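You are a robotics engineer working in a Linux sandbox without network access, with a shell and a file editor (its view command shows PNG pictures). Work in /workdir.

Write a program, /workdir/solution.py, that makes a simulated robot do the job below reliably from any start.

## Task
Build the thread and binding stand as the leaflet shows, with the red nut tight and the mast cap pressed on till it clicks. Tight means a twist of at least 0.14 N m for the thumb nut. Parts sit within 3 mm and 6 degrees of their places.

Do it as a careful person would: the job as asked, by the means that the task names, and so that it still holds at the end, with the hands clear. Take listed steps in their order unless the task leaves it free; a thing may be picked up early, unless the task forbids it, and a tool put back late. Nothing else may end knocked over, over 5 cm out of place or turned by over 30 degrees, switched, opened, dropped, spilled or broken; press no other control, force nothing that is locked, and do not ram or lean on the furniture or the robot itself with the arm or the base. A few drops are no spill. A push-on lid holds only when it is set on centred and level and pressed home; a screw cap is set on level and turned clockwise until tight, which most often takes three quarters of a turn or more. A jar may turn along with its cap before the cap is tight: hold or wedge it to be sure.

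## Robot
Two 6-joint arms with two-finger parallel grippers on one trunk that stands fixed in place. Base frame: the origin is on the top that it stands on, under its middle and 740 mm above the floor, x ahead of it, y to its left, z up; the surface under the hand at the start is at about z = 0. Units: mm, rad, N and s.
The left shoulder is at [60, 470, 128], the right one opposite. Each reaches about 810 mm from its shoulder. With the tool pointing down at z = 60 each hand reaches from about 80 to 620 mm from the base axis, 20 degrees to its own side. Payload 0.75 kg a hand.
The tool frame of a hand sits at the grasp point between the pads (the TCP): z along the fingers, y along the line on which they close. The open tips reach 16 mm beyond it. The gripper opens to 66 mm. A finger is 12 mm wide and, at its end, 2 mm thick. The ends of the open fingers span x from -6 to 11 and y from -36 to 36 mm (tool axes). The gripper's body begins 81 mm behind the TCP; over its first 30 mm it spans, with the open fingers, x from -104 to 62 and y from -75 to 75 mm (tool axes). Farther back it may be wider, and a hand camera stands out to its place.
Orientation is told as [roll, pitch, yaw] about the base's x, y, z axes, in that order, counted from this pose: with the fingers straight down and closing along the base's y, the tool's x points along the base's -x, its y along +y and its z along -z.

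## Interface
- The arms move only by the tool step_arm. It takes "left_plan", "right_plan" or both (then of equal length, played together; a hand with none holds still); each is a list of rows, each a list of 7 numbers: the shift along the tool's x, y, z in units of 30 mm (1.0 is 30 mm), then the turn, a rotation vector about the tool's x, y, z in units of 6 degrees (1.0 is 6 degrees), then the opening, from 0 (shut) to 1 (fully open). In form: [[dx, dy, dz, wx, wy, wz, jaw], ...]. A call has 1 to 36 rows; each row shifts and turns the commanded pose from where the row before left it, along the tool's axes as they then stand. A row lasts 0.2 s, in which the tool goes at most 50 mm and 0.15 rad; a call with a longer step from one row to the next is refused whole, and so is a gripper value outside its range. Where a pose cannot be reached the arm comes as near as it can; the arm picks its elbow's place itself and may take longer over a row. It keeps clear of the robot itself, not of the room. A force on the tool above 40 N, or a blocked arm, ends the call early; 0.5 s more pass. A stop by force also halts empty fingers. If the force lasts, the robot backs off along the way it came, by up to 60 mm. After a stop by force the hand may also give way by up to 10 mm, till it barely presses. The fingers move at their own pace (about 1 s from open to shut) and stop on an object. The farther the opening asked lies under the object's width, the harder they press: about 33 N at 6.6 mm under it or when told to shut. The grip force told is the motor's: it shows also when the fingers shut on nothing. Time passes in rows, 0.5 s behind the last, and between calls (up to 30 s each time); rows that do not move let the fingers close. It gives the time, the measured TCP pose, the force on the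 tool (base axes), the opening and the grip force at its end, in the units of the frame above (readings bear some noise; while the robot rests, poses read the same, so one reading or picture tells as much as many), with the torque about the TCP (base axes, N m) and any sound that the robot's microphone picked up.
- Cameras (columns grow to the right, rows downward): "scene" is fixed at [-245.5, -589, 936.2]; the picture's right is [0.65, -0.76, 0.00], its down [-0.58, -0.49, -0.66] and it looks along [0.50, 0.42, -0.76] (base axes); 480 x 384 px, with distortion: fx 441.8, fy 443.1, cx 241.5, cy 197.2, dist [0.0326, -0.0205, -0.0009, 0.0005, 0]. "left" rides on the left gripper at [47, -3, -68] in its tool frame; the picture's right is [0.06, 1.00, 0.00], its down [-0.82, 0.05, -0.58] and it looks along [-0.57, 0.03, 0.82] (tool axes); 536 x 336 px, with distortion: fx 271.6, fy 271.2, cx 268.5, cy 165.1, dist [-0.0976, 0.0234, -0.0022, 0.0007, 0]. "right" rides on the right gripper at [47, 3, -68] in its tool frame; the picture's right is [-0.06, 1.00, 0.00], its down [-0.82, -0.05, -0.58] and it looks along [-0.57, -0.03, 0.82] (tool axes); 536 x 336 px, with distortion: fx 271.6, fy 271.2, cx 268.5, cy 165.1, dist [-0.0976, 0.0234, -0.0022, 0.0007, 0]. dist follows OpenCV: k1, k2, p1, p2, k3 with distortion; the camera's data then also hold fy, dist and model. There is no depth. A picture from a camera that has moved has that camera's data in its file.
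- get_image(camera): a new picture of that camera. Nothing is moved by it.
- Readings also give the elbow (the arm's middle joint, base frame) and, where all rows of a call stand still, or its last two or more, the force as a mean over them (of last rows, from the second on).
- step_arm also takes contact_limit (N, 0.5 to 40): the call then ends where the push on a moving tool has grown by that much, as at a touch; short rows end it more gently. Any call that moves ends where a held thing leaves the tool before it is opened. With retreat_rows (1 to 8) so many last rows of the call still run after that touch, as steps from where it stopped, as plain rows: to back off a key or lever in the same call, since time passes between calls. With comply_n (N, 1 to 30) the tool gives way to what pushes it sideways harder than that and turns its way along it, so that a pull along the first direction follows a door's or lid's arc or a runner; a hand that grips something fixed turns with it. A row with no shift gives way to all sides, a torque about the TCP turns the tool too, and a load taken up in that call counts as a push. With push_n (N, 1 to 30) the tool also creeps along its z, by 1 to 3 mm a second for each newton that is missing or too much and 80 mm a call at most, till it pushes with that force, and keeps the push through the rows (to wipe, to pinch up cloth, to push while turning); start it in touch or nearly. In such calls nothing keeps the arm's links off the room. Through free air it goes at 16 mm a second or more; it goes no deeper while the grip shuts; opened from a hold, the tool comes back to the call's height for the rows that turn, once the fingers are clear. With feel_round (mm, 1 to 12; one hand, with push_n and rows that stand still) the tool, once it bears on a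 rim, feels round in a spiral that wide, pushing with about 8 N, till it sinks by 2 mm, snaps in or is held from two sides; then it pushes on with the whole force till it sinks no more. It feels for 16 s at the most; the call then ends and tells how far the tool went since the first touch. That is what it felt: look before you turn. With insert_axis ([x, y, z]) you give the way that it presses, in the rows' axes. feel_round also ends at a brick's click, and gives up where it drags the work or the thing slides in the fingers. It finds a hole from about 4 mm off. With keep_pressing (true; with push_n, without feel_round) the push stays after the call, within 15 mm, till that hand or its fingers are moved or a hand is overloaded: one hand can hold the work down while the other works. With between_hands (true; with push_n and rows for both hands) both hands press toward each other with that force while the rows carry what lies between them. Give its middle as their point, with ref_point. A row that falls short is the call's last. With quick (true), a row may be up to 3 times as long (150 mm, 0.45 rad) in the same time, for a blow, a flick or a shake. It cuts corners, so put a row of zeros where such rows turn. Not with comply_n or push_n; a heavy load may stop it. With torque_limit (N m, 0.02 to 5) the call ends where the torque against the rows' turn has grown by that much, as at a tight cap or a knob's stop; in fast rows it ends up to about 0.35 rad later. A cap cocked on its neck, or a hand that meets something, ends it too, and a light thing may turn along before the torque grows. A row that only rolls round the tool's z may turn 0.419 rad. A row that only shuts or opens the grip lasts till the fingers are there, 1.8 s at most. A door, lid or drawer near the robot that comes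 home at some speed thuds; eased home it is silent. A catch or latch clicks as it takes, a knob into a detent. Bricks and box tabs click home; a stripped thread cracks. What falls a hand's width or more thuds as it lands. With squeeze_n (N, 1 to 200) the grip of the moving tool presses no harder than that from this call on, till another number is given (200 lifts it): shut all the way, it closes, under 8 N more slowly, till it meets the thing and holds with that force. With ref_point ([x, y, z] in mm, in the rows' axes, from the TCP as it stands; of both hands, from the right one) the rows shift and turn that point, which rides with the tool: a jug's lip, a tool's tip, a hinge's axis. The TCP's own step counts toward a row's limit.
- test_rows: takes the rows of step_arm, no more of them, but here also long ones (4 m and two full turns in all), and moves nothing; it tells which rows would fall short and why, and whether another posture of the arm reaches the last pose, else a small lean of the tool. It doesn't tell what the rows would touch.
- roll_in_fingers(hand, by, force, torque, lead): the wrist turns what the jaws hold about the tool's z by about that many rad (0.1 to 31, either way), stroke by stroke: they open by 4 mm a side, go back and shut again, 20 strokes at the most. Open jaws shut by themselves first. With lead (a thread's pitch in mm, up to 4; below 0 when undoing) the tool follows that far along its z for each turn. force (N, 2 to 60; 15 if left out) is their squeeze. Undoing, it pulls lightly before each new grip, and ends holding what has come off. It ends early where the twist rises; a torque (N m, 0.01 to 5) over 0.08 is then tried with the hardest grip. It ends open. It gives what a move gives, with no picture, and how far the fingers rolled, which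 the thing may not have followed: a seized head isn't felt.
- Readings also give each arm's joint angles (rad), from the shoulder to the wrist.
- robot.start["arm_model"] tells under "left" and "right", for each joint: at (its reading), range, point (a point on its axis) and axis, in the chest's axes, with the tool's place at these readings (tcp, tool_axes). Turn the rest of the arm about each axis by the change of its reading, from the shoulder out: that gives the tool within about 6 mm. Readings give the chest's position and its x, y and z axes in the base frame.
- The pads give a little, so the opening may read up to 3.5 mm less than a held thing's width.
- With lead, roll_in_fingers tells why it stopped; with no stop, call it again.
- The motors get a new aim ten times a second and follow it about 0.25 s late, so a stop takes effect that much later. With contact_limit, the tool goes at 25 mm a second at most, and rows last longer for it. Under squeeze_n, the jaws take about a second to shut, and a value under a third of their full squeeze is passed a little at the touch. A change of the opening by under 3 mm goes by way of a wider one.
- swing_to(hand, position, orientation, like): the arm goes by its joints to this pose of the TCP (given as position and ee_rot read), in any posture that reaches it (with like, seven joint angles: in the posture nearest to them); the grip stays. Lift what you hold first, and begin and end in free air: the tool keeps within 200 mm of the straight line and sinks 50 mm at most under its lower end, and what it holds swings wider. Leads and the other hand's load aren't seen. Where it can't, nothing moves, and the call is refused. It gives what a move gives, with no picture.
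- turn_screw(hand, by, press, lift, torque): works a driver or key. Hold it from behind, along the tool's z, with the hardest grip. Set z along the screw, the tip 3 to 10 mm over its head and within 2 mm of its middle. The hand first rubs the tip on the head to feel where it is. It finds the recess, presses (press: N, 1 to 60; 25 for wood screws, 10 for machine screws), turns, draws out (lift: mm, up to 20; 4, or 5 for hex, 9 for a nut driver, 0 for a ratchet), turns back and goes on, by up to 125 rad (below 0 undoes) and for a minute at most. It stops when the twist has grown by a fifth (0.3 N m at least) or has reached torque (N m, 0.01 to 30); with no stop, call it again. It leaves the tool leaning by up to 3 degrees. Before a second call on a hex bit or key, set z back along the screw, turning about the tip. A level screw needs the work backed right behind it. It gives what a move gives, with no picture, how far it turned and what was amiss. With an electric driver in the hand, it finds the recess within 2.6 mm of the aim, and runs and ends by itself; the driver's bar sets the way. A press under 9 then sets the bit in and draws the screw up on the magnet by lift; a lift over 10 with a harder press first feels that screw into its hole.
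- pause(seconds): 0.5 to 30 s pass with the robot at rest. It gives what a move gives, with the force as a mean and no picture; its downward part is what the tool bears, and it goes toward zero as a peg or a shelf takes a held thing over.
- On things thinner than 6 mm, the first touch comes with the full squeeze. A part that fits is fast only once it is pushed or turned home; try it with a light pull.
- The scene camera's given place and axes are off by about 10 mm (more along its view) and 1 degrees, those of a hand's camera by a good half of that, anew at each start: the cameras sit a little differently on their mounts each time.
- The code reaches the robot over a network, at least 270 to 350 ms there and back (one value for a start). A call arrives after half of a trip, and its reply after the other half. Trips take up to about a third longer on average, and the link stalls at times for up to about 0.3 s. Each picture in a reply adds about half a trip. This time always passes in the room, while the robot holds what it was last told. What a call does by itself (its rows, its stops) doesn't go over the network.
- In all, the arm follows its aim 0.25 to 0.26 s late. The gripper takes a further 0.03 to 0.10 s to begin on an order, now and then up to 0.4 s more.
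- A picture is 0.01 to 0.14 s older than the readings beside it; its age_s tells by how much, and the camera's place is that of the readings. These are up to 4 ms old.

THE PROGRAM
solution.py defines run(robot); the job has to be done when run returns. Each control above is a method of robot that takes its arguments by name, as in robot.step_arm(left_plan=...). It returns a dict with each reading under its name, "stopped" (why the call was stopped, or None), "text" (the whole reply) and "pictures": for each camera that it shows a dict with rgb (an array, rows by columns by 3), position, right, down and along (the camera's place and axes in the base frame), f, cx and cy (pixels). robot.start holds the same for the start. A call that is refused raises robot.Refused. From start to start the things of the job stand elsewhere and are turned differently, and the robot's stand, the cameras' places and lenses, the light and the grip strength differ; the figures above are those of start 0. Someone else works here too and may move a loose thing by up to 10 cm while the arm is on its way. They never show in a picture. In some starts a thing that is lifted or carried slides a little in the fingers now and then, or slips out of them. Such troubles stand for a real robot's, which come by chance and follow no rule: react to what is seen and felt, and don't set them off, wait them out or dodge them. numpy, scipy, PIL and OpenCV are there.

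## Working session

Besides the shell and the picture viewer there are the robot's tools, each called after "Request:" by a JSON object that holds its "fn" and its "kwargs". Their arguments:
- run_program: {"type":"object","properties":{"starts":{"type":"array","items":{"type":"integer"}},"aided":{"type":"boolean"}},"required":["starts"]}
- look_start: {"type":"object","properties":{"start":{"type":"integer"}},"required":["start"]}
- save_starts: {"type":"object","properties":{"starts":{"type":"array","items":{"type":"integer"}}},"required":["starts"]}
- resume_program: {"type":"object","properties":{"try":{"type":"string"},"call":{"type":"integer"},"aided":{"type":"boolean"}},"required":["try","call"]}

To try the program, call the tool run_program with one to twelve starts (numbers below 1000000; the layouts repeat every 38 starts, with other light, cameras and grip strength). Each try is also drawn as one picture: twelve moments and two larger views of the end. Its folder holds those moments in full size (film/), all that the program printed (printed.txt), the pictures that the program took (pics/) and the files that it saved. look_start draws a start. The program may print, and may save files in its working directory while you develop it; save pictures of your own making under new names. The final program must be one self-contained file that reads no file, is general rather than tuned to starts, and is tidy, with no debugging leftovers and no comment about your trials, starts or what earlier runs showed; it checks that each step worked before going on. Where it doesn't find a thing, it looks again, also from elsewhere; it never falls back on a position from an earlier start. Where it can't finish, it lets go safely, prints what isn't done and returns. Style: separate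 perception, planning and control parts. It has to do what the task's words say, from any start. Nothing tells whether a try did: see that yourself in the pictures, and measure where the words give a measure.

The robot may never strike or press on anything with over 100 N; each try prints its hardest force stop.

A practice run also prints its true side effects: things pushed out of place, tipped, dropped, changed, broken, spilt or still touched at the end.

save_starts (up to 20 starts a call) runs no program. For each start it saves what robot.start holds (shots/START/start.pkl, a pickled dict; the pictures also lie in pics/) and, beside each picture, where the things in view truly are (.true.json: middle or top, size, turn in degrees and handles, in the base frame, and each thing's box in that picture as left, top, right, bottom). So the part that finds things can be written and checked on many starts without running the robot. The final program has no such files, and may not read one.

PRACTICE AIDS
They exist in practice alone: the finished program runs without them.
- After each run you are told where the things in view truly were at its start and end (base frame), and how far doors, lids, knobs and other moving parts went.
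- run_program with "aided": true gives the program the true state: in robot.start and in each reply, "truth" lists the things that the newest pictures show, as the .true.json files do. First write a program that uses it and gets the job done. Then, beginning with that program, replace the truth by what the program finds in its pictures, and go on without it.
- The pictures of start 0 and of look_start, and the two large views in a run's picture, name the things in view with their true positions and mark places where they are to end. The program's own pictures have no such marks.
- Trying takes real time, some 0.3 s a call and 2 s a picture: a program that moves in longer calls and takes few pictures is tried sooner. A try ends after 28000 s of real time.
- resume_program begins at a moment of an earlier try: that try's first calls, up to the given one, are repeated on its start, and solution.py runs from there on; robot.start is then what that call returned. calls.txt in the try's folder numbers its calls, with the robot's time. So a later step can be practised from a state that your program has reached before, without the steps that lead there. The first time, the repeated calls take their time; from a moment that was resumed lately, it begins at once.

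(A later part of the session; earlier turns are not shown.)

View /workdir/v/ends032.png

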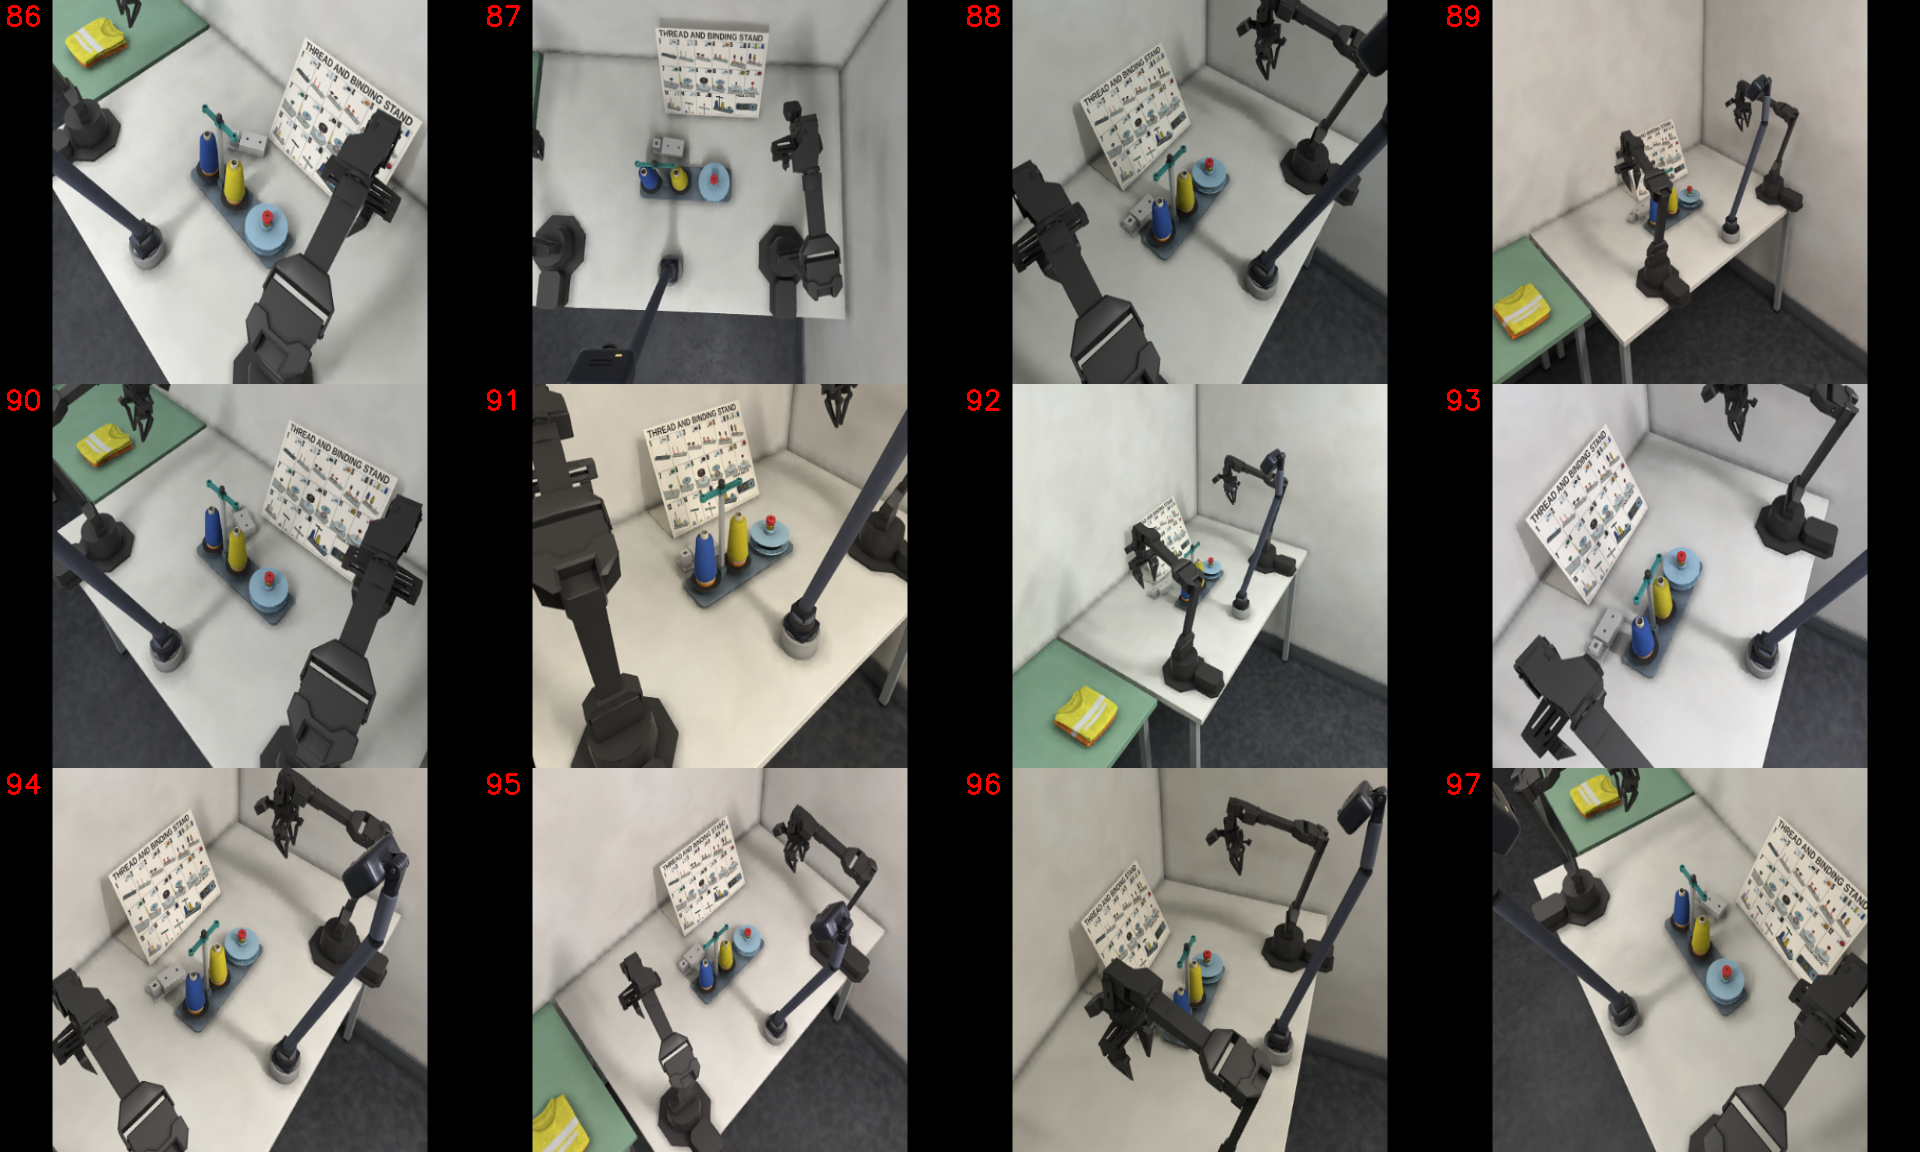

